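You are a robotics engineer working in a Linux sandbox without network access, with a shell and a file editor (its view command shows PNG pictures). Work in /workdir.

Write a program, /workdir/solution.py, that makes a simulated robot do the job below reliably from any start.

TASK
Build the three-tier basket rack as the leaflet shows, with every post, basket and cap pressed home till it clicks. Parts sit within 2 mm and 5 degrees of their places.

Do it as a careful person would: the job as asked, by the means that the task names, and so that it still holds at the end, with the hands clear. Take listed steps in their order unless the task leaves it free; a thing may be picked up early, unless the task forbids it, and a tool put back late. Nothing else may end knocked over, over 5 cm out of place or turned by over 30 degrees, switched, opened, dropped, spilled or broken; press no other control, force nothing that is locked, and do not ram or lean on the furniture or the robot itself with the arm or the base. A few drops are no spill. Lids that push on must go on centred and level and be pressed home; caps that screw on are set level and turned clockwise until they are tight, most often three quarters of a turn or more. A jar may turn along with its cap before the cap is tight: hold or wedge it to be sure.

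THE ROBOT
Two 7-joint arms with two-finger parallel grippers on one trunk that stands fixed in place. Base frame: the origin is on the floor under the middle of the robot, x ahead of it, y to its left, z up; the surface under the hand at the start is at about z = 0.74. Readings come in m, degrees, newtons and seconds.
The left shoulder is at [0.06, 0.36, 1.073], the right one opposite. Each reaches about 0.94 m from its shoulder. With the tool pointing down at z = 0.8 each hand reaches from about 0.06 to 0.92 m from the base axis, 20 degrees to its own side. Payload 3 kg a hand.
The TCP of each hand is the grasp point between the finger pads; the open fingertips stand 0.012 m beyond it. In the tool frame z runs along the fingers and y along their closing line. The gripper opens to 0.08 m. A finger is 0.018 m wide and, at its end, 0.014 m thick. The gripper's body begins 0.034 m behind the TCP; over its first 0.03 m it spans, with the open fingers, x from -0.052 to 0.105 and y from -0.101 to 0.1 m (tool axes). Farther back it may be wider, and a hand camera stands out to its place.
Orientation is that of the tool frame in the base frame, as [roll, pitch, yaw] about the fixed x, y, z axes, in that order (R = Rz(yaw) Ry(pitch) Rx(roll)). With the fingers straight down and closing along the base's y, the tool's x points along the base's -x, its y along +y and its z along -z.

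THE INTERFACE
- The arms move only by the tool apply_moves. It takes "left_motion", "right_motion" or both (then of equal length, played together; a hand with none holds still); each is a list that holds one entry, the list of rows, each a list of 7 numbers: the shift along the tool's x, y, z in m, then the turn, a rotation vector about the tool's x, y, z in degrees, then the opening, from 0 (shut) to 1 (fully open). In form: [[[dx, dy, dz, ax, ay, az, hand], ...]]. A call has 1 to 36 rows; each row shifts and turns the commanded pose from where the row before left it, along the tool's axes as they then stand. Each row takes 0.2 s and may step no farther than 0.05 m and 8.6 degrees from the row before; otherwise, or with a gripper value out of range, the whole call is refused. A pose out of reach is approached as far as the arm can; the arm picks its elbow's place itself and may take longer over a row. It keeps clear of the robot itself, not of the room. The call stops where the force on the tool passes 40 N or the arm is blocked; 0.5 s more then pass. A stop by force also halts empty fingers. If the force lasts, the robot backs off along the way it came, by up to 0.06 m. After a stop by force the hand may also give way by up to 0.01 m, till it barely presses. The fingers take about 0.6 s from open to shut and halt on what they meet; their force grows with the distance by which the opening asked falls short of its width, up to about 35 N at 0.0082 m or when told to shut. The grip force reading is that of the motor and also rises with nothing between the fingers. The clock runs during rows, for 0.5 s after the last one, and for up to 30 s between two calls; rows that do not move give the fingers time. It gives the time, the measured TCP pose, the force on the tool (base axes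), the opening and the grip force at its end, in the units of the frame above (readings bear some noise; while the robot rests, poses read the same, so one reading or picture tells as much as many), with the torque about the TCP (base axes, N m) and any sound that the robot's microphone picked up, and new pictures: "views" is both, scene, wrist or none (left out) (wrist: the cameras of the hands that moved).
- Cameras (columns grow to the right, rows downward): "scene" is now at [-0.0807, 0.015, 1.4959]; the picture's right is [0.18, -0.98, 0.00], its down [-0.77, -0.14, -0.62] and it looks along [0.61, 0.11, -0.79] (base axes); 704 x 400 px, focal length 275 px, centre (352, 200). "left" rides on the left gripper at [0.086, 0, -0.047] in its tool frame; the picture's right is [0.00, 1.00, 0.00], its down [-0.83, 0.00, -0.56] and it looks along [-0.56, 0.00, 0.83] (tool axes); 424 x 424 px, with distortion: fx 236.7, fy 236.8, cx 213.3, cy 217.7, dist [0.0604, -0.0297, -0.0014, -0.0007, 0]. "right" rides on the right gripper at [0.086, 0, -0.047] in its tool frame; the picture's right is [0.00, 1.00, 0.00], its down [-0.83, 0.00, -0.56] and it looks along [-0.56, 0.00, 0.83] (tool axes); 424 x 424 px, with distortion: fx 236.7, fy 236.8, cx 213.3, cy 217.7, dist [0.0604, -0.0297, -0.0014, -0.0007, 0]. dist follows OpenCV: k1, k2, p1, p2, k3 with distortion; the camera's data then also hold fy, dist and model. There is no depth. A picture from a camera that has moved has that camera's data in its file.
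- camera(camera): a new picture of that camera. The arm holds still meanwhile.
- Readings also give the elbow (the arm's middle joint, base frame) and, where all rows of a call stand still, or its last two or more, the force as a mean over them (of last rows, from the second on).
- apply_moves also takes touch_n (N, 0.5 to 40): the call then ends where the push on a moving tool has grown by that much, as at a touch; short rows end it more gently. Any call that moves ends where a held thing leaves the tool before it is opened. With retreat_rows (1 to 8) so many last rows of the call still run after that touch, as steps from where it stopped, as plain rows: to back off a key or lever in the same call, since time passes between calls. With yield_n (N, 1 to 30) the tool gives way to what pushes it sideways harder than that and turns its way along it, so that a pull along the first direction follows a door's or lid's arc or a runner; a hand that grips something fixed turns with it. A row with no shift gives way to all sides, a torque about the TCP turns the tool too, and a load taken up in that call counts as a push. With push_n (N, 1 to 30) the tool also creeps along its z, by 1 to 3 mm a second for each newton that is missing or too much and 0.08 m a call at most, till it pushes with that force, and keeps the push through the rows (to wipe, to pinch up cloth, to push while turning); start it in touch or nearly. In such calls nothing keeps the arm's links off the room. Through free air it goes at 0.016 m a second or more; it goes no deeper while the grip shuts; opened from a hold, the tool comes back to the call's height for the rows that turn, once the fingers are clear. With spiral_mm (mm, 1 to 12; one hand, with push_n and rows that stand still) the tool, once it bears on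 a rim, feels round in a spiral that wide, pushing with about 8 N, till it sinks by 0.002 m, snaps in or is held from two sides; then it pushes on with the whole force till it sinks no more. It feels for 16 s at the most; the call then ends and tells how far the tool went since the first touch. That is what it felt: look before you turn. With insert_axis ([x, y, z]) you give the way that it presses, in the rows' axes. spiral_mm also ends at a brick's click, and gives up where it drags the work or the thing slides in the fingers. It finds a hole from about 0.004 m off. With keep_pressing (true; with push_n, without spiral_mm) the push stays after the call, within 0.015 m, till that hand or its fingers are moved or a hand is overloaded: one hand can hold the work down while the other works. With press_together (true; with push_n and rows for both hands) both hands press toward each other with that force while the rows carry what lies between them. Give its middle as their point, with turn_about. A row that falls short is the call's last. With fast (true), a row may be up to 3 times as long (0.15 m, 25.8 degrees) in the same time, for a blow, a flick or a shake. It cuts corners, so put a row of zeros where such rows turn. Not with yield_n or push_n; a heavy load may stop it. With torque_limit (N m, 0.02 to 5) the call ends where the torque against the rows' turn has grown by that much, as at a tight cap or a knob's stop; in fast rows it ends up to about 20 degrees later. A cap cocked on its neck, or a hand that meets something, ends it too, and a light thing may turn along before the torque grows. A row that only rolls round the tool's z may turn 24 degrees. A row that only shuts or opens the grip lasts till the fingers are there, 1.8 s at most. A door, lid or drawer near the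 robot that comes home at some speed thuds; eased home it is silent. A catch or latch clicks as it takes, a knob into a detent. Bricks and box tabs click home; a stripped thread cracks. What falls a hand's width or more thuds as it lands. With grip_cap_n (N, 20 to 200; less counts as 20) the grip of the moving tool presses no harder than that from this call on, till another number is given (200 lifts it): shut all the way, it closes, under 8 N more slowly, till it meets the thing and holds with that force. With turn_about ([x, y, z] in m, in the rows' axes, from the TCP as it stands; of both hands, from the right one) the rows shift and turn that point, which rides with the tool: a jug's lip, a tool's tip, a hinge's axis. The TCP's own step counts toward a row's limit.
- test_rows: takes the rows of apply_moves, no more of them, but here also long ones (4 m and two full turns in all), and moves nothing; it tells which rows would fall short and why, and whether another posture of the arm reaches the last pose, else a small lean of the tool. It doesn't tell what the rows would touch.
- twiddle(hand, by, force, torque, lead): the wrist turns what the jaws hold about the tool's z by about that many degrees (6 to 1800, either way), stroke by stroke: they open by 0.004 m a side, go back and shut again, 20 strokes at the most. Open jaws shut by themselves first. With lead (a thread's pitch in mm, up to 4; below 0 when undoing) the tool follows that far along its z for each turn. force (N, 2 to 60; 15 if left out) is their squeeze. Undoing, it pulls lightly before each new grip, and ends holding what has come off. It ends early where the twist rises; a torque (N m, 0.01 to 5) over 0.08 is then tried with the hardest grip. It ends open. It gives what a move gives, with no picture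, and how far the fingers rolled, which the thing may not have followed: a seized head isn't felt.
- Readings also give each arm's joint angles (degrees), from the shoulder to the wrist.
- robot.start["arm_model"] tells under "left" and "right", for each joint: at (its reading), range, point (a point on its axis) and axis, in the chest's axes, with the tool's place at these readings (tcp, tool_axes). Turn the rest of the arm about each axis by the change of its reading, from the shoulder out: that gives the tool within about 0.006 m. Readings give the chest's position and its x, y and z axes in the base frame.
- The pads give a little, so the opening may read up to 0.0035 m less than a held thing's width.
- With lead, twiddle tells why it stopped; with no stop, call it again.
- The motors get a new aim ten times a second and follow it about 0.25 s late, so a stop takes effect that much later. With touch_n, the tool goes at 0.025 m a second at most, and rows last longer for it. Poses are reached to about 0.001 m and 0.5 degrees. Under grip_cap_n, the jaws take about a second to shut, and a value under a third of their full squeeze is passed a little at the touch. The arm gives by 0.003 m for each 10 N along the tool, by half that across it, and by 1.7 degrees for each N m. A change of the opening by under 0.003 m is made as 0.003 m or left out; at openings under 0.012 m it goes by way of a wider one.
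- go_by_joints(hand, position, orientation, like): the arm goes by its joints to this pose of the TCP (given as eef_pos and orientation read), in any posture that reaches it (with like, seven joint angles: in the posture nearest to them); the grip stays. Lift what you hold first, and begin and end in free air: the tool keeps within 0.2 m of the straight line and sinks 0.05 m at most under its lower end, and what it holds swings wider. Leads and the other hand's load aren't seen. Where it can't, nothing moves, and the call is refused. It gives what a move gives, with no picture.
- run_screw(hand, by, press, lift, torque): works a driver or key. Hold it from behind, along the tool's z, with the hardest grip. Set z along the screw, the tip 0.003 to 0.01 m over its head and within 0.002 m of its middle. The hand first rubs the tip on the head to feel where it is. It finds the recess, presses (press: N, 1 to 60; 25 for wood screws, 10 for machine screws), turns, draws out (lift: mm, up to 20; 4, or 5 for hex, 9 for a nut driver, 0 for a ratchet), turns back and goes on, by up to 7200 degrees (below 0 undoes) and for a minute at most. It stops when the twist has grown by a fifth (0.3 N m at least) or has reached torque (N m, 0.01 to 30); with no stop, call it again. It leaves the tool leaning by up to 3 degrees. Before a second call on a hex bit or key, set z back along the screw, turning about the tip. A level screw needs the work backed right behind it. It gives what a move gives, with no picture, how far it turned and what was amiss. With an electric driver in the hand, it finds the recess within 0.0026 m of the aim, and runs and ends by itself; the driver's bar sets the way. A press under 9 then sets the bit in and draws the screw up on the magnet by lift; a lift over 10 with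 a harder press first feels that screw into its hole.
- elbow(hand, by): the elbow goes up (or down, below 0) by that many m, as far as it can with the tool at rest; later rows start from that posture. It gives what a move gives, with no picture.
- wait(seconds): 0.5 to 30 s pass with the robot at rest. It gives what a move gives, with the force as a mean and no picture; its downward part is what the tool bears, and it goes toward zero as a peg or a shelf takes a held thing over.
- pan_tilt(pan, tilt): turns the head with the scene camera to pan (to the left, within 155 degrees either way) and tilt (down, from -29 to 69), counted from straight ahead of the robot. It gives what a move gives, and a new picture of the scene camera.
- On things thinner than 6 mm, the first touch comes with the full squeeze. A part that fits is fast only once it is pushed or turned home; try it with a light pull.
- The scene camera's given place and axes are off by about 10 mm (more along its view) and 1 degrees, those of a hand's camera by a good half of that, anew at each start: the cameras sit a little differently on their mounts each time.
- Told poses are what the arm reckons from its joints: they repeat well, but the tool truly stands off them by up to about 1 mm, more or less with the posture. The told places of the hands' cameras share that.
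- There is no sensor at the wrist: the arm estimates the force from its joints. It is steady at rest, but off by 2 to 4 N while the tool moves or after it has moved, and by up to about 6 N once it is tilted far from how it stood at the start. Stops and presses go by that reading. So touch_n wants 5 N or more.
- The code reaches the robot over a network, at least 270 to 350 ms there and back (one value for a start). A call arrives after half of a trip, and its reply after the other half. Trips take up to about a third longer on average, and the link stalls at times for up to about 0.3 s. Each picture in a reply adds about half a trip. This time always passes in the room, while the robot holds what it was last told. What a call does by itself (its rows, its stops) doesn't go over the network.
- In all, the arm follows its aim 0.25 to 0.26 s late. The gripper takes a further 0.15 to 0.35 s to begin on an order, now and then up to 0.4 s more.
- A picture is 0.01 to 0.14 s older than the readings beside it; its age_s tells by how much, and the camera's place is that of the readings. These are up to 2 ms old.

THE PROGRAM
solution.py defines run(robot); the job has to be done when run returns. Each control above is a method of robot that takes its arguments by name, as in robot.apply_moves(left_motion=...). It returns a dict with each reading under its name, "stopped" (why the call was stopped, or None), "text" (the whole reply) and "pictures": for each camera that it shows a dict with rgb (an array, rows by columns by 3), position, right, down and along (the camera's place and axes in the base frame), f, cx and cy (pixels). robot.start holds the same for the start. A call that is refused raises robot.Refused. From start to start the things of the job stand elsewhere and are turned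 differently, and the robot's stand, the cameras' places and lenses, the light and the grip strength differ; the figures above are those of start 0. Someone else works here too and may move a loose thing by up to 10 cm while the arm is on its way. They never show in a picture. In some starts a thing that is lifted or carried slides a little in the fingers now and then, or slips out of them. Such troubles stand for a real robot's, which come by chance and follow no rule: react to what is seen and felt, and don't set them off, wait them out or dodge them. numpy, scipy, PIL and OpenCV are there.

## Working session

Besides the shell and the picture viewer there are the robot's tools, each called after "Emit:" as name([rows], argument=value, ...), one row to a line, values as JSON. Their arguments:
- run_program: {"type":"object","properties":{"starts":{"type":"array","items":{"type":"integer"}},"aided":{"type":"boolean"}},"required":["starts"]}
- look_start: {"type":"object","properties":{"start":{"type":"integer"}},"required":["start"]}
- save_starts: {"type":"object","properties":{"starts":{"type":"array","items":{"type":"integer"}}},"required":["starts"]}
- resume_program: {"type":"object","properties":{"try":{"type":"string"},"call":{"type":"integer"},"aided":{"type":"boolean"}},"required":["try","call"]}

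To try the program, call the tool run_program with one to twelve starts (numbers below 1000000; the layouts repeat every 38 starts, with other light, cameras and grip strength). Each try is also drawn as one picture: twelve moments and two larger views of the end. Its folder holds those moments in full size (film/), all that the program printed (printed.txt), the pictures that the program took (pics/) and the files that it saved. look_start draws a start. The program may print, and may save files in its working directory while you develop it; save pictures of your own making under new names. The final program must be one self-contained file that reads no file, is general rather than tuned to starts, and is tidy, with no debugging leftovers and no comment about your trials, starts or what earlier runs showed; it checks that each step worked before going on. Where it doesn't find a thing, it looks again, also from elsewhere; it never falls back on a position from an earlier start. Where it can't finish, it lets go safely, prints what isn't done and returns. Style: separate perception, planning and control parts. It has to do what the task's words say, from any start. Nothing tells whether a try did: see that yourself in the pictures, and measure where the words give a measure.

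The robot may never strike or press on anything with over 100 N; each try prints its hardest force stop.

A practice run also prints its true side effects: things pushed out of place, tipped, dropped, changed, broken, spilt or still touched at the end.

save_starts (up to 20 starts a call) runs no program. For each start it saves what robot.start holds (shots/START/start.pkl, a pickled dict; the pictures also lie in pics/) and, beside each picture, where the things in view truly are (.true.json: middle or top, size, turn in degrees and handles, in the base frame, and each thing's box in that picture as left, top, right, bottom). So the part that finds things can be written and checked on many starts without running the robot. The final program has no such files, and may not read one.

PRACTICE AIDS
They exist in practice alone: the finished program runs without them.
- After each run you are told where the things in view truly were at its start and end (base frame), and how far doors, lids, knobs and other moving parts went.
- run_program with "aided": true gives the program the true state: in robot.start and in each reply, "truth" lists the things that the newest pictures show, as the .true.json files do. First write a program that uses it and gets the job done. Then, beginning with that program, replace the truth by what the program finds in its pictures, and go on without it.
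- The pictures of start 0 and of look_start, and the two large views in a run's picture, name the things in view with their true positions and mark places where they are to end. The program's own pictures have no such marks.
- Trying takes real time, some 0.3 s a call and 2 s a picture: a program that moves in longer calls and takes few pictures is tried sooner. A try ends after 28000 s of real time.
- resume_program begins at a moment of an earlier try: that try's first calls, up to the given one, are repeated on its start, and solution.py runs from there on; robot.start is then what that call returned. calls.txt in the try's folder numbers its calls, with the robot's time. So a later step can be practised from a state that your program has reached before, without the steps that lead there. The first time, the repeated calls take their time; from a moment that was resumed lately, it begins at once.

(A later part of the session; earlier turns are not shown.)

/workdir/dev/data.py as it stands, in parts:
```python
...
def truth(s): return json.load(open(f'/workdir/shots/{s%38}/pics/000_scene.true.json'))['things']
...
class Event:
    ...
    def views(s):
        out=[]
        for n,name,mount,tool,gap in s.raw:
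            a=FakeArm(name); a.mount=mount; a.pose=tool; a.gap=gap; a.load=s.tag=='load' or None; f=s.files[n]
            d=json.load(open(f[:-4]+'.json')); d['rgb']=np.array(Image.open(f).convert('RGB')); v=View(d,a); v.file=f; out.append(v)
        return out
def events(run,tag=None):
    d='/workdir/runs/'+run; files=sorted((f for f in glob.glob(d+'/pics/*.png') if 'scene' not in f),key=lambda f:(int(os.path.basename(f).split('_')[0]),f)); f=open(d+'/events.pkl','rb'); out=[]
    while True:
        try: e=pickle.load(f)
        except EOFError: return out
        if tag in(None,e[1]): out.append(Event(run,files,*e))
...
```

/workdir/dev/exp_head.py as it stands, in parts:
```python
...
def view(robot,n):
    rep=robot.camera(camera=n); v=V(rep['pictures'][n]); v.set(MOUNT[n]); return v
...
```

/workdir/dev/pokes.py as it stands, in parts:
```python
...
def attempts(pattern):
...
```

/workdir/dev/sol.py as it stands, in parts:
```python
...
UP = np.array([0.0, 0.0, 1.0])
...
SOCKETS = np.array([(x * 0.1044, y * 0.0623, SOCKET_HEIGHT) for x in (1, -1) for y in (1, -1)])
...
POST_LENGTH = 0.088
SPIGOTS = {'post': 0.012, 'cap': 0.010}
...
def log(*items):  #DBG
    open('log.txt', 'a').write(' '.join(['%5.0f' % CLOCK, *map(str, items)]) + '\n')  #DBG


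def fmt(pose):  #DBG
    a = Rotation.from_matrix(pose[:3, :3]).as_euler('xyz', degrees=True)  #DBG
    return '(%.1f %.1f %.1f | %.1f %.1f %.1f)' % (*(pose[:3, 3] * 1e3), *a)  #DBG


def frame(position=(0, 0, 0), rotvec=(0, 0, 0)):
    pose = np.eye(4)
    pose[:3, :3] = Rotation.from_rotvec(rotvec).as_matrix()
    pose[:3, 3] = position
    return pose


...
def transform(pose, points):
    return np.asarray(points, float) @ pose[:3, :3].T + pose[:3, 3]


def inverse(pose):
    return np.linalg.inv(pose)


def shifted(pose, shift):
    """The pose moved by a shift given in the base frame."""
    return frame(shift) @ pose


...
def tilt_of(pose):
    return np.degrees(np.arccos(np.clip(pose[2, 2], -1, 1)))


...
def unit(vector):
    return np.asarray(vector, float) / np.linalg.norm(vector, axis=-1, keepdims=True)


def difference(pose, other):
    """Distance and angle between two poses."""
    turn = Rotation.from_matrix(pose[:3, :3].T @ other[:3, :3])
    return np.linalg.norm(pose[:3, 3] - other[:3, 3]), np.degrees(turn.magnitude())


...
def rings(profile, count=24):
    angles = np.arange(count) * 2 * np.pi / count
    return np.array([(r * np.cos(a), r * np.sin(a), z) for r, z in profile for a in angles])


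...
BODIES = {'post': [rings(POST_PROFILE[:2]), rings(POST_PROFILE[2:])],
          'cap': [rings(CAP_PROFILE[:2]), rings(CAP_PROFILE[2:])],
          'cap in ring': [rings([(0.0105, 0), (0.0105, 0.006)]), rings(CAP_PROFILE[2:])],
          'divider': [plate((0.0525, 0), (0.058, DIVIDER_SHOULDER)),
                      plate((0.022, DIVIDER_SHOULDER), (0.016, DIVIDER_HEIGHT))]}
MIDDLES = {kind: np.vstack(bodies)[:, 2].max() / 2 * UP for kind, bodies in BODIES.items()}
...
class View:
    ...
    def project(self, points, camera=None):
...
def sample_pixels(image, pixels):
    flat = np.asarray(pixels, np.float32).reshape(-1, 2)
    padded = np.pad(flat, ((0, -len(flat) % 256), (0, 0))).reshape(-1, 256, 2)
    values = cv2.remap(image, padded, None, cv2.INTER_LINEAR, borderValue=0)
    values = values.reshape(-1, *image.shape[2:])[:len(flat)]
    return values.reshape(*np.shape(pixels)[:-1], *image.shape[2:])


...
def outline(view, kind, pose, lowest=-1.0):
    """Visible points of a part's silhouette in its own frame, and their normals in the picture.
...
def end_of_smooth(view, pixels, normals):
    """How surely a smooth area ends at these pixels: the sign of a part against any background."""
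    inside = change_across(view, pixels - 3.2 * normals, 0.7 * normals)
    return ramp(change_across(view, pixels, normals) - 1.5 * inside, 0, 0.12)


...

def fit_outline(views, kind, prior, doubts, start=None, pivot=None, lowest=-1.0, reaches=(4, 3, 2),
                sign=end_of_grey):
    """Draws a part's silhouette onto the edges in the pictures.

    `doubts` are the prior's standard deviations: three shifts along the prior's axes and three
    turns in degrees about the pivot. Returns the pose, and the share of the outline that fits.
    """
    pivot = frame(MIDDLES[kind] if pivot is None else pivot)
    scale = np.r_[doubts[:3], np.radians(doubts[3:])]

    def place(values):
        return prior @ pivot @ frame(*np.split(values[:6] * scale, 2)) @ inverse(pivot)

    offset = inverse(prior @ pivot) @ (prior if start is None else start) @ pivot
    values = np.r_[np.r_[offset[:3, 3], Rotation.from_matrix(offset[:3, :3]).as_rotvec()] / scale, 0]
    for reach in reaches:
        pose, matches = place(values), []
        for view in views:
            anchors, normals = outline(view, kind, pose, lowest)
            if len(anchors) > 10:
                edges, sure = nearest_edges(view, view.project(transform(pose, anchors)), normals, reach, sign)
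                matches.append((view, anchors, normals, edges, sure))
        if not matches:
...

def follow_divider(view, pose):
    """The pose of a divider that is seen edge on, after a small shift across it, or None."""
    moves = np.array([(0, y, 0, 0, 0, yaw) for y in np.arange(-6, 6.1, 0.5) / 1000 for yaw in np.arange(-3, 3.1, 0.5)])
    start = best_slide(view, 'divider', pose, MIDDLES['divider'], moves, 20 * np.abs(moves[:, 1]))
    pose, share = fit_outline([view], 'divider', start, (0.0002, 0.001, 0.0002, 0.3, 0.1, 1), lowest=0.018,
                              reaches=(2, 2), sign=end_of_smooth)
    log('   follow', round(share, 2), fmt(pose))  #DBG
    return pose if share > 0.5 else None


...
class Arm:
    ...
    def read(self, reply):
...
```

```bash
cd /workdir/dev; ls -t . /tmp/*.py | head -60 | tr '\n' ' '; grep -l "0.0072\|\.0072" *.py /tmp/*.py; cat pe; cat pokes.py | head -30
```

```text
/tmp/c.py /tmp/tail.py /tmp/e.py /tmp/b.py /tmp/a.py /tmp/t.py /tmp/_edit.py /tmp/cal.py /tmp/e1.py /tmp/d.py /tmp/tp.py /tmp/tw.py /tmp/tc.py /tmp/tb.py /tmp/collect.py /tmp/mont.py  .: sol.py last.py resume.py pokes.py plot.py data.py lg rep.py bask.py pe dry.py ed.py src NOTES.md py build.py exp_head.py base.py grid.py cam.py mont.py /tmp/c.py
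#!/bin/bash
# runs an edit script from stdin
cd /workdir/dev; (echo "from ed import *"; cat) > /tmp/_edit.py; PYTHONPATH=$PYTHONPATH:/workdir/dev python3 /tmp/_edit.py
"""First pokes of plug-in attempts: (run, kind, load event, rack event, seat index, tool at poke, entered, final raw)."""
from data import *
import re
num=lambda l:[float(x) for x in re.findall(r'-?\d+\.?\d*',l)]
def attempts(pattern):
    out=[]
    for d in sorted(glob.glob('/workdir/runs/'+pattern)):
        run=os.path.basename(d); ev=events(run); L=open(d+'/log.txt').read().splitlines(); pend=None
        racks=[e for e in ev if e.tag=='rack' and e.result is not None]; loads=[e for e in ev if e.tag=='load']; n=-1; k=None; prior=None
        for l in L:
            w=l.split()
            if len(w)<3: continue
            if w[1]=='fit': k=w[2]; prior=None
            if w[1]=='rack': n+=1; pend=racks[n]
            if w[1]=='poke' and pend is not None and k in SPIGOTS:
                ld=[e for e in loads if e.raw[0][0]==pend.raw[0][0]][0]; held=ld.result if ld.result is not None else ld.part.pose
                prior=ld.part.pose if prior is None else prior
                tool=pend.raw[0][3]; tip=transform(tool,held[:3,3]); s=np.argmin(np.linalg.norm((transform(pend.result,SOCKETS)-tip)[:,:2],axis=1))
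                seat=pend.result@frame(SOCKETS[s]-SPIGOTS[k]*UP); seat=seat@level_frame((0,0,0),yaw_of(inverse(seat)@tool@held))
                x=num(l.split('(')[1].split(')')[0]); off=frame(np.array(x[:3])/1e3,Rotation.from_euler('xyz',x[3:],degrees=True).as_rotvec())
                out.append(dict(run=run,kind=k,load=ld,rack=pend,socket=s,tool=seat@off@inverse(held),entered=x[2]<6,prior=prior,held=held,h=x[2]))
                pend=None
    return out
def view_of(a):
    n,name,mount,tool,gap=a['raw'][0]; r=FakeArm(name); r.mount=mount; r.pose=tool; r.gap=gap; r.load=True; f=a['file']
    d=json.load(open(f[:-4]+'.json')); d['rgb']=np.array(Image.open(f).convert('RGB')); return View(d,r)
def dots(im,pix,origin,scale,colour):
    for p in pix: cv2.circle(im,tuple(np.round((p-origin+.5)*scale-.5).astype(int)),1,colour,-1)
```

```bash
cd /workdir/dev; cat /tmp/c.py; cat /tmp/e.py | head -50
```

```text
from pokes import *
ims=[];res=[]
for d in sorted(glob.glob('/workdir/runs/02[34]*')):
    run=os.path.basename(d); last=-99
    for e in events(run,'load'):
        if e.part.kind!='post' or e.clock-last<32: continue
        last=e.clock; v=e.views[0]; held=e.part.pose
        lg=np.log(v.light+10)
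        ring=rings([(.0072,POST_LENGTH)],32); centre=np.array([0,0,POST_LENGTH])
        moves=np.array([(0,y,z) for y in np.arange(-4,4.1,.5) for z in np.arange(-6,20.1,.5)])/1e3
        P=lambda pts: v.project(transform(v.tool,transform(held,pts)[None]+moves[:,None]))
        pix=P(ring); n=unit(pix-P(centre[None]))
        sc=np.clip(sample_pixels(lg,pix+1.2*n)-sample_pixels(lg,pix-2*n),-.3,.3).mean(1)
        b=sc.argmax(); far=np.abs(moves[:,2]-moves[b,2])>.002
        res.append('%s@%d y%.1f z%.1f %.2f/%.2f'%(run[2:3]+run[9:],e.clock,moves[b,1]*1e3,moves[b,2]*1e3,sc[b],sc[far].max()))
print(' | '.join(res))
def experiment(b, robot):
    L=b.arms['left']; w=b.world
    L.load.pose=frame((.0002,-.0008,.053))@frame(rotvec=(np.pi,0,0))
    def see(tag):
        s=sight_basket(L.look().past(L.load),'yellow',w.rack); print(tag,round(L.pose[2,3]*1e3,1),s and fmt(s.pose),L.force)
    see('start')
    L.rise(.006,step=.002); see('up')
    for i in range(3):
        L.read(robot.wait(seconds=5)); see('wait')
    for i in range(3):
        c=L.aim; L.send([c@frame(rotvec=(0,np.radians(3)*np.sin(i*np.pi/3),0)) for i in range(1,25)]); see('pitch')
    L.rise(.006,step=.002); see('up')
```

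```bash
cd /workdir/dev; cp -r src /tmp/src_before_ctx; ./pe <<'EOF'
f='12_parts.py'
sub(f,'''def fit_outline(views, kind, prior, doubts, start=None, pivot=None, lowest=-1.0, reaches=(4, 3, 2),
                sign=end_of_grey):
    """Draws a part's silhouette onto the edges in the pictures.

    `doubts` are the prior's standard deviations: three shifts along the prior's axes and three
    turns in degrees about the pivot. Returns the pose, and the share of the outline that fits.
    """
    pivot = frame(MIDDLES[kind] if pivot is None else pivot)
    scale = np.r_[doubts[:3], np.radians(doubts[3:])]

    def place(values):
        return prior @ pivot @ frame(*np.split(values[:6] * scale, 2)) @ inverse(pivot)

    offset = inverse(prior @ pivot) @ (prior if start is None else start) @ pivot
''','''def fit_outline(views, kind, prior, doubts, start=None, hinge=None, lowest=-1.0, reaches=(4, 3, 2),
                sign=end_of_grey):
    """Draws a part's silhouette onto the edges in the pictures.

    `doubts` are the prior's standard deviations: three shifts, and three turns in degrees, in the
    frame `hinge` (the part's middle if left out). Returns the pose and the share of it that fits.
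    """
    hinge = prior @ frame(MIDDLES[kind]) if hinge is None else hinge
    scale = np.r_[doubts[:3], np.radians(doubts[3:])]

    def place(values):
        return hinge @ frame(*np.split(values[:6] * scale, 2)) @ inverse(hinge) @ prior

    offset = inverse(hinge) @ (prior if start is None else start) @ inverse(prior) @ hinge
''')
s=open('src/'+f).read()
s=s[:s.index('def follow_divider')]+'''def move_grid(**reaches):
    """All moves (three shifts, three turns in degrees) within (reach, step) on the named axes."""
    ranges = [reaches.get(axis, (0, 1)) for axis in ('x', 'y', 'z', 'roll', 'pitch', 'yaw')]
    return np.array(list(itertools.product(*(np.arange(-reach, reach + step / 2, step) for reach, step in ranges))))


def best_move(view, kind, pose, hinge, moves, doubts):
    """Of small moves in the frame `hinge`, the pose with the clearest outline."""
    anchors, normals = outline(view, kind, pose)
    if len(anchors) < 10:
        return pose
    turns = Rotation.from_rotvec(moves[:, 3:], degrees=True).as_matrix()
    points = transform(inverse(hinge) @ pose, anchors) @ turns.transpose(0, 2, 1) + moves[:, None, :3]
    pixels = view.project(transform(hinge, points))
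    telling = (pixels * normals).sum(2).std(0) + 1e-6
    clearness = end_of_smooth(view, pixels, normals) @ telling / telling.sum()
    best = moves[np.argmax(clearness - 0.015 * np.log1p(((moves / doubts) ** 2).sum(1)))]
    return hinge @ frame(best[:3], np.radians(best[3:])) @ inverse(hinge) @ pose


def follow_divider(view, pose):
    """The pose of a divider that is seen edge on, after a small shift across it, or None."""
    doubts = np.array([0.0001, 0.001, 0.0001, 0.3, 0.05, 1])
    start = best_move(view, 'divider', pose, pose @ frame(MIDDLES['divider']),
                      move_grid(y=(0.006, 0.0005), yaw=(3, 0.5)), doubts)
    pose, share = fit_outline([view], 'divider', start, doubts, lowest=0.018, reaches=(2, 2), sign=end_of_smooth)
    log('   follow', round(share, 2), fmt(pose))  #DBG
    return pose if share > 0.5 else None


def post_slide(view, held):
    """How far a post that hangs in the fingers has slid down, by the dark bore in its top."""
    shifts = move_grid(y=(0.004, 0.0005), z=(0.013, 0.0005))[:, :3] + 0.007 * UP
    bore = transform(held, rings([(0.0072, POST_LENGTH + 0.0007)], 32))
    pixels = view.project(transform(view.tool, bore + shifts[:, None]))
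    outward = unit(pixels - pixels.mean(1, keepdims=True))
    light = np.log(view.light + 10)
    edge = sample_pixels(light, pixels + 1.2 * outward) - sample_pixels(light, pixels - 2 * outward)
    scores = np.clip(edge, -0.3, 0.3).mean(1)
    return shifts[scores.argmax(), 2] if scores.max() > 0.17 else 0.0


def cap_slide(view, held, hinge):
    """How far a cap has slid toward the fingertips, by its outline."""
    moves = move_grid(x=(0.003, 0.001), y=(0.004, 0.0005), z=(0.006, 0.001)) + [0, 0, 0.004, 0, 0, 0]
    pose = best_move(view, 'cap', view.tool @ held, hinge, moves, np.array([0.0005, 0.002, 0.002, 1, 1, 1]))
    return (inverse(view.tool) @ pose - held)[2, 3]


def sight_held(view, kind, held):
    """A post's, cap's or divider's pose in the tool frame, starting from the expected one, or None.

    One picture hardly shows how deep the part hangs, so that is kept unless it has clearly slid.
    """
    hinge = view.tool @ frame((0, 0, 0.003))
    if kind == 'divider':
        doubts = np.array([0.0001, 0.0012, 0.0001, 0.5, 0.05, 0.4])
        searches = [move_grid(y=(0.003, 0.0004), roll=(1.5, 0.3)), move_grid(y=(0.001, 0.00025), yaw=(1.5, 0.3))]
    else:
        slide = cap_slide(view, held, hinge) if kind == 'cap' else post_slide(view, held) * (held[2, 2] < -0.9)
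        log('   slide', round(slide * 1e3, 1))  #DBG
        held = shifted(held, slide * UP) if slide > 0.0027 else held
        doubts = np.array([0.001, 0.0012, 0.0001, 0.5, 0.8, 0.01])
        across = move_grid(y=(0.0048, 0.0004), roll=(1.5, 0.3))
        searches = [across, move_grid(x=(0.005, 0.0005), pitch=(10, 0.5)), across]
    expected = pose = view.tool @ held
    for moves in searches:
        pose = best_move(view, kind, pose, hinge, moves, doubts)
    prior = pose if difference(expected, pose)[0] > 0.004 else expected
    pose, share = fit_outline([view], kind, prior, doubts, pose, hinge, reaches=(2, 2, 1.5), sign=end_of_smooth)
    log('   held', round(share, 2), fmt(held), '->', fmt(inverse(view.tool) @ pose))  #DBG
    return inverse(view.tool) @ pose if share > 0.4 else None


'''
open('src/'+f,'w').write(s)
EOF
cat > /tmp/a.py <<'EOF'
from pokes import *
import sol
LOG=[]; sol.log=lambda *a: LOG.append(a)
for kind in ('cap','post'):
  res=[]
  for a in attempts('02[34]*'):
    if a['kind']!=kind: continue
    v=a['load'].views[0]; LOG.clear(); t=time.time(); p=sight_held(v,kind,a['prior']); dt=time.time()-t
    if p is None: res.append('%s@%d none %s'%(a['run'][2:3]+a['run'][9:],a['load'].clock,LOG[-1][1])); continue
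    rv=a['rack'].views[0]; rack=a['rack'].result; z=.75+(a['rack'].tiers-1)*.088
    seat=rack@frame(SOCKETS[a['socket']]-SPIGOTS[kind]*UP); al=rv.camera[:3,2]
    seat=shifted(seat,al*(z-rack[2,3])/al[2]); tip=(a['tool']@p)[:3,3]-seat[:3,3]; tt=a['tool'][:3,:3].T@tip*1e3
    res.append('%s@%d s%.0f q%.1f (%.1f %.1f h%.1f)%s'%(a['run'][2:3]+a['run'][9:],a['load'].clock,LOG[0][1],LOG[-1][1],tt[0],tt[1],tip[2]*1e3,' IN'*int(a['entered'])))
  print(kind,round(dt,2),' | '.join(res))
EOF
./py -W ignore /tmp/a.py
```

```text
cap 0.04 30@531 s-0 q1.0 (-0.8 0.0 h2.6) IN | 30@638 s1 q0.9 (-0.6 0.0 h2.6) IN | 30@678 s1 q1.0 (-0.4 -0.4 h2.7) IN | 30@758 s0 q1.0 (-0.3 -0.2 h2.6) IN | 31@749 s-1 q1.0 (-0.3 1.7 h11.4) | 31@796 s-1 q1.0 (0.4 2.8 h1.3) IN | 41@650 s-1 q0.8 (1.0 0.7 h9.5) | 41@700 s-1 q1.0 (0.5 -0.1 h2.7) IN | 41@738 s-1 q1.0 (3.5 -0.6 h10.0) | 41@796 s0 q0.9 (0.2 -0.2 h2.5) IN | 411@699 s-0 q0.6 (-3.3 0.1 h10.8) | 411@726 s0 q1.0 (-0.2 -0.1 h10.5) | 411@843 s-0 q1.0 (1.3 -0.4 h1.6) IN | 411@1147 s-0 q0.9 (1.8 -0.2 h2.2) IN | 411@1222 s0 q1.0 (-0.0 -1.0 h2.1) IN | 423@619 s1 q1.0 (1.1 0.2 h11.2) | 423@665 s-0 q0.9 (-0.7 -0.4 h2.3) IN | 423@703 s1 q0.9 (1.1 -0.2 h2.7) IN | 423@740 s1 q1.0 (0.7 -0.0 h2.6) IN | 44@598 s0 q1.0 (-0.0 0.2 h2.4) IN | 44@663 s-0 q1.0 (-0.3 -0.3 h2.9) IN | 44@741 s0 q0.9 (0.8 -0.2 h10.8) | 46@548 s-0 q1.0 (0.3 -0.3 h2.7) IN | 46@588 s0 q1.0 (-0.5 -0.4 h2.9) IN | 46@668 s-0 q1.0 (-0.1 0.0 h2.6) IN | 46@770 s-0 q1.0 (0.1 0.3 h2.5) IN
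post 0.04 30@156 s-1 q0.7 (-1.3 -1.0 h0.9) IN | 30@189 s-0 q1.0 (-1.5 0.5 h0.9) IN | 30@216 s0 q1.0 (-0.7 -0.2 h1.1) IN | 30@249 s-0 q1.0 (-1.1 0.1 h1.6) IN | 30@324 s-1 q0.8 (-3.0 0.1 h11.9) | 30@362 s-0 q1.0 (-0.6 0.3 h1.4) IN | 30@393 s-0 q0.9 (-2.7 -0.0 h12.0) | 30@429 s-0 q0.9 (-1.9 0.1 h0.9) IN | 31@149 s0 q0.9 (-0.3 1.3 h0.4) IN | 31@186 s-2 q0.6 (1.3 -1.4 h10.9) | 31@256 s0 q0.9 (0.7 -0.2 h10.9) | 31@296 s-1 q0.9 (0.3 1.2 h11.1) | 31@393 s-0 q0.9 (-0.9 -1.6 h11.4) | 31@420 s-0 q0.9 (-0.5 -1.8 h11.5) | 31@447 s0 q0.9 (-0.5 -1.0 h11.2) | 31@500 s0 q0.9 (0.1 -1.2 h11.5) | 31@545 s-1 q0.8 (0.7 -1.2 h10.5) | 31@589 s-2 q0.4 (19.0 -1.4 h2.4) IN | 31@617 s-1 q0.8 (-1.1 0.5 h1.1) IN | 323@185 s-0 q1.0 (-0.9 0.9 h1.2) IN | 323@218 s-1 q0.9 (-0.6 -0.9 h1.3) IN | 323@250 s0 q0.9 (0.3 -0.1 h11.7) | 323@289 s-2 q0.8 (-0.8 0.9 h11.4) | 34@152 s0 q1.0 (25.0 0.9 h34.0) IN | 34@171 s-1 q1.0 (26.2 0.7 h36.2) IN | 34@193 s0 q0.7 (28.5 -0.3 h38.0) IN | 34@215 s0 q0.7 (29.8 0.1 h42.0) IN | 41@143 s-0 q0.8 (-0.5 0.4 h0.7) IN | 41@179 s-1 q0.6 (0.2 0.2 h0.8) IN | 41@209 s0 q0.8 (1.6 1.0 h11.4) | 41@235 s-0 q0.9 (0.1 -0.0 h11.4) | 41@262 s0 q0.9 (0.2 -0.2 h11.4) | 41@313 s0 q0.9 (0.6 -0.4 h11.0) | 41@353 s-1 q0.8 (-0.0 0.6 h11.5) | 41@449 s0 q0.8 (0.2 0.3 h0.7) IN | 41@483 s-2 q0.6 (-0.2 -0.1 h1.2) IN | 41@514 s0 q0.9 (0.3 0.5 h11.3) | 41@553 s-1 q0.8 (-0.5 0.4 h1.3) IN | 411@144 s0 q0.9 (-1.1 0.5 h1.2) IN | 411@171 s0 q1.0 (0.2 -0.0 h11.0) | 411@211 s-1 q0.7 (-1.0 -0.1 h1.3) IN | 411@240 s-1 q0.9 (0.1 1.0 h11.6) | 411@328 s-1 q0.8 (-1.5 -0.3 h11.9) | 411@355 s0 q0.9 (-0.8 -0.0 h1.4) IN | 411@382 s0 q1.0 (0.4 -0.1 h11.8) | 411@424 s-1 q0.8 (-1.2 0.1 h1.1) IN | 411@451 s-1 q1.0 (-0.1 0.3 h11.6) | 411@477 s-1 q0.9 (-0.6 0.3 h11.7) | 423@180 s6 q0.8 (-0.6 0.3 h1.3) IN | 423@212 s-2 q0.8 (-0.5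 0.0 h1.3) IN | 423@242 s0 q0.8 (-0.8 -0.5 h1.1) IN | 423@272 s-1 q0.9 (-0.3 -0.1 h11.7) | 423@352 s-0 q0.9 (-0.8 -0.7 h1.4) IN | 423@380 s-0 q0.9 (-0.7 -0.0 h0.9) IN | 423@411 s-0 q1.0 (-1.3 0.3 h1.5) IN | 423@438 s-1 q0.9 (0.1 -0.3 h11.7) | 423@468 s0 q0.9 (-0.3 -0.2 h1.9) IN | 44@267 s0 q0.9 (-1.4 0.2 h1.4) IN | 44@297 s-1 q0.7 (0.2 0.1 h1.3) IN | 44@326 s-1 q1.0 (-1.1 -0.1 h1.4) IN | 44@355 s-0 q0.9 (0.2 -0.4 h11.9) | 44@441 s0 q1.0 (-0.6 0.2 h1.7) IN | 44@467 s0 q0.9 (-0.9 -0.2 h1.6) IN | 44@495 s-0 q0.9 (-1.3 -0.4 h1.5) IN | 44@522 s-0 q0.8 (-0.7 0.7 h1.5) IN | 46@142 s0 q1.0 (-1.3 -0.1 h1.8) IN | 46@173 s0 q0.8 (-0.8 -1.2 h12.0) | 46@211 s5 q1.0 (-2.9 1.0 h11.7) | 46@251 s0 q1.0 (-0.5 1.0 h12.0) | 46@376 s0 q1.0 (-0.4 0.5 h1.9) IN | 46@402 s0 q0.9 (0.1 -0.0 h2.0) IN | 46@435 s0 q0.8 (0.3 -0.1 h12.3) | 46@470 s-0 q0.9 (-0.3 -0.3 h1.5) IN | 47@263 s10 q0.9 (0.6 -0.3 h1.2) | 47@290 s10 q1.0 (1.1 0.2 h1.6) | 47@316 s10 q0.9 (1.3 0.0 h1.6)
```

```bash
cd /workdir/dev; cat > /tmp/a.py <<'EOF'
from data import *
import collections
c=collections.Counter()
for s in range(38):
    try: T=truth(s)
    except Exception as e: continue
    for t in T:
        k=[w for w in ('post','cap','divider') if w in t['name']]
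        if k: c[(k[0],t['centre'][2],round(t.get('tilt',0)/10)*10)]+=1
print(sorted(c.items()))
print([t for t in truth(0) if 'post' in t['name']][0]); print([t for t in truth(0) if 'cap' in t['name']][0])
for run in ('024_start6','024_start23','024_start1'):
  print(run,[ (e.part.kind[0],round(e.result[2,3]*1e3,1),round(tilt_of(e.result))) for e in events(run,'locate') if e.result is not None and e.part.kind in('post','cap','divider')][4:], events(run,'state')[-1].world.table)
EOF
./py -W ignore /tmp/a.py
```

```text
[(('cap', 0.751, 70), 4), (('cap', 0.751, 90), 1), (('cap', 0.752, 0), 62), (('cap', 0.752, 180), 7), (('cap', 0.753, 130), 2), (('cap', 0.761, 0), 38), (('divider', 0.774, 0), 76), (('post', 0.793, 0), 304)]
{'name': 'grey post', 'centre': [0.494, 0.495, 0.793], 'size': [0.017, 0.017, 0.088], 'yaw': 90.0, 'tilt': 0, 'foot_top_z': [0.749, 0.837], 'box': [236, 165, 248, 184]}
{'name': 'grey dome cap', 'centre': [0.465, 0.575, 0.752], 'size': [0.022, 0.022, 0.024], 'yaw': -82.0, 'tilt': 180, 'foot_top_z': [0.74, 0.764], 'box': [219, 184, 226, 191]}
024_start6 [('c', np.float64(740.8), 1), ('c', np.float64(740.8), 1), ('p', np.float64(749.3), 0), ('p', np.float64(749.3), 0), ('p', np.float64(749.3), 0), ('p', np.float64(749.3), 0), ('c', np.float64(741.1), 1), ('c', np.float64(741.1), 1), ('c', np.float64(740.6), 1), ('c', np.float64(740.6), 1), ('c', np.float64(761.2), 135), ('c', np.float64(761.0), 136), ('c', np.float64(741.0), 1), ('c', np.float64(741.0), 1), ('c', np.float64(773.6), 179), ('c', np.float64(773.5), 179), ('c', np.float64(750.0), 1), ('c', np.float64(749.9), 1), ('d', np.float64(749.3), 0), ('d', np.float64(749.3), 0), ('d', np.float64(749.4), 1), ('d', np.float64(749.4), 1)] 0.7403239382944842
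024_start23 [('p', np.float64(749.0), 0), ('p', np.float64(749.0), 0), ('p', np.float64(749.0), 0), ('p', np.float64(749.0), 1), ('p', np.float64(749.0), 0), ('p', np.float64(749.0), 0), ('c', np.float64(741.2), 1), ('c', np.float64(741.2), 1), ('c', np.float64(740.9), 1), ('c', np.float64(740.9), 1), ('c', np.float64(750.1), 1), ('c', np.float64(750.0), 1), ('c', np.float64(740.9), 1), ('c', np.float64(740.9), 1), ('d', np.float64(749.1), 1), ('d', np.float64(749.1), 0)] 0.7399861852413421
024_start1 [('p', np.float64(748.7), 0), ('p', np.float64(748.7), 0), ('p', np.float64(748.7), 0), ('p', np.float64(739.6), 1), ('p', np.float64(748.7), 0), ('c', np.float64(749.0), 0), ('c', np.float64(749.0), 1), ('c', np.float64(741.0), 1), ('c', np.float64(741.0), 1), ('c', np.float64(748.9), 0), ('c', np.float64(748.9), 0), ('c', np.float64(740.9), 0), ('c', np.float64(740.8), 1), ('d', np.float64(748.8), 0), ('d', np.float64(748.8), 0)] 0.7397362143207742
```

```bash
cd /workdir/dev; cat > /tmp/a.py <<'EOF'
from pokes import *
import sol
sol.log=lambda *a: None
A=[a for a in attempts('02[34]*') if a['run']!='023_start4']
for a in A:
    a['v']=a['load'].views[0]; rv=a['rack'].views[0]; rack=a['rack'].result; z=.75+(a['rack'].tiers-1)*.088
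    seat=rack@frame(SOCKETS[a['socket']]-SPIGOTS[a['kind']]*UP); al=rv.camera[:3,2]; a['seat']=shifted(seat,al*(z-rack[2,3])/al[2])
    L=[e for e in events(a['run'],'locate') if e.clock<a['load'].clock and e.result is not None][-1]; a['loc']=L.result
def stats(kind,snap):
    R=[]
    for a in A:
        if a['kind']!=kind: continue
        prior=a['prior']
        if snap:
            z=a['loc'][2,3]
            if tilt_of(a['loc'])>15: continue
            prior=shifted(prior,(z-(.74 if z<.745 else .749))*UP)
        p=sight_held(a['v'],kind,prior)
        if p is None: continue
        tip=(a['tool']@p)[:3,3]-a['seat'][:3,3]; R.append(np.r_[(a['tool'][:3,:3].T@tip)[:2],tip[2]]*1e3)
    R=np.array(R); R=R[np.abs(R[:,0])<8]; i=R[:,2]<6
    print(kind,snap,'in',i.sum(),R[i].mean(0).round(2),R[i].std(0).round(2),'out',(~i).sum(),R[~i].mean(0).round(2),R[~i].std(0).round(2))
stats('cap',0); stats('cap',1); stats('post',0)
for c in (.0007,.0012):
    sol.BODIES['post'][0]=rings([(.007,c),(.007,.012)]); sol.BODIES['cap'][0]=rings([(.0069,c),(.0069,.01)]); print(c); stats('post',0); stats('cap',1)
EOF
./py -W ignore /tmp/a.py
```

```text
cap 0 in 19 [ 0.15 -0.04  2.45] [0.68 0.72 0.4 ] out 7 [ 0.39  0.26 10.6 ] [1.89 0.71 0.61]
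cap 1 in 19 [-0.93  0.03  1.66] [0.99 0.81 0.24] out 6 [ 0.14  0.27 10.15] [1.87 0.79 0.4 ]
post 0 in 40 [-0.61  0.08  1.3 ] [0.66 0.44 0.35] out 31 [-0.25 -0.12 11.51] [1.05 0.8  0.39]
0.0007
post 0 in 40 [-0.33  0.08  1.3 ] [0.68 0.43 0.35] out 31 [ 0.12 -0.14 11.51] [1.07 0.8  0.39]
cap 1 in 19 [-0.77 -0.03  1.66] [0.95 0.73 0.24] out 7 [-0.02  0.37 10.17] [2.13 0.77 0.33]
0.0012
post 0 in 41 [-0.14  0.08  1.3 ] [0.67 0.43 0.35] out 31 [ 0.39 -0.15 11.51] [1.08 0.81 0.39]
cap 1 in 19 [-0.69 -0.06  1.66] [1.   0.71 0.24] out 6 [ 0.72  0.33 10.1 ] [1.59 0.79 0.3 ]
```

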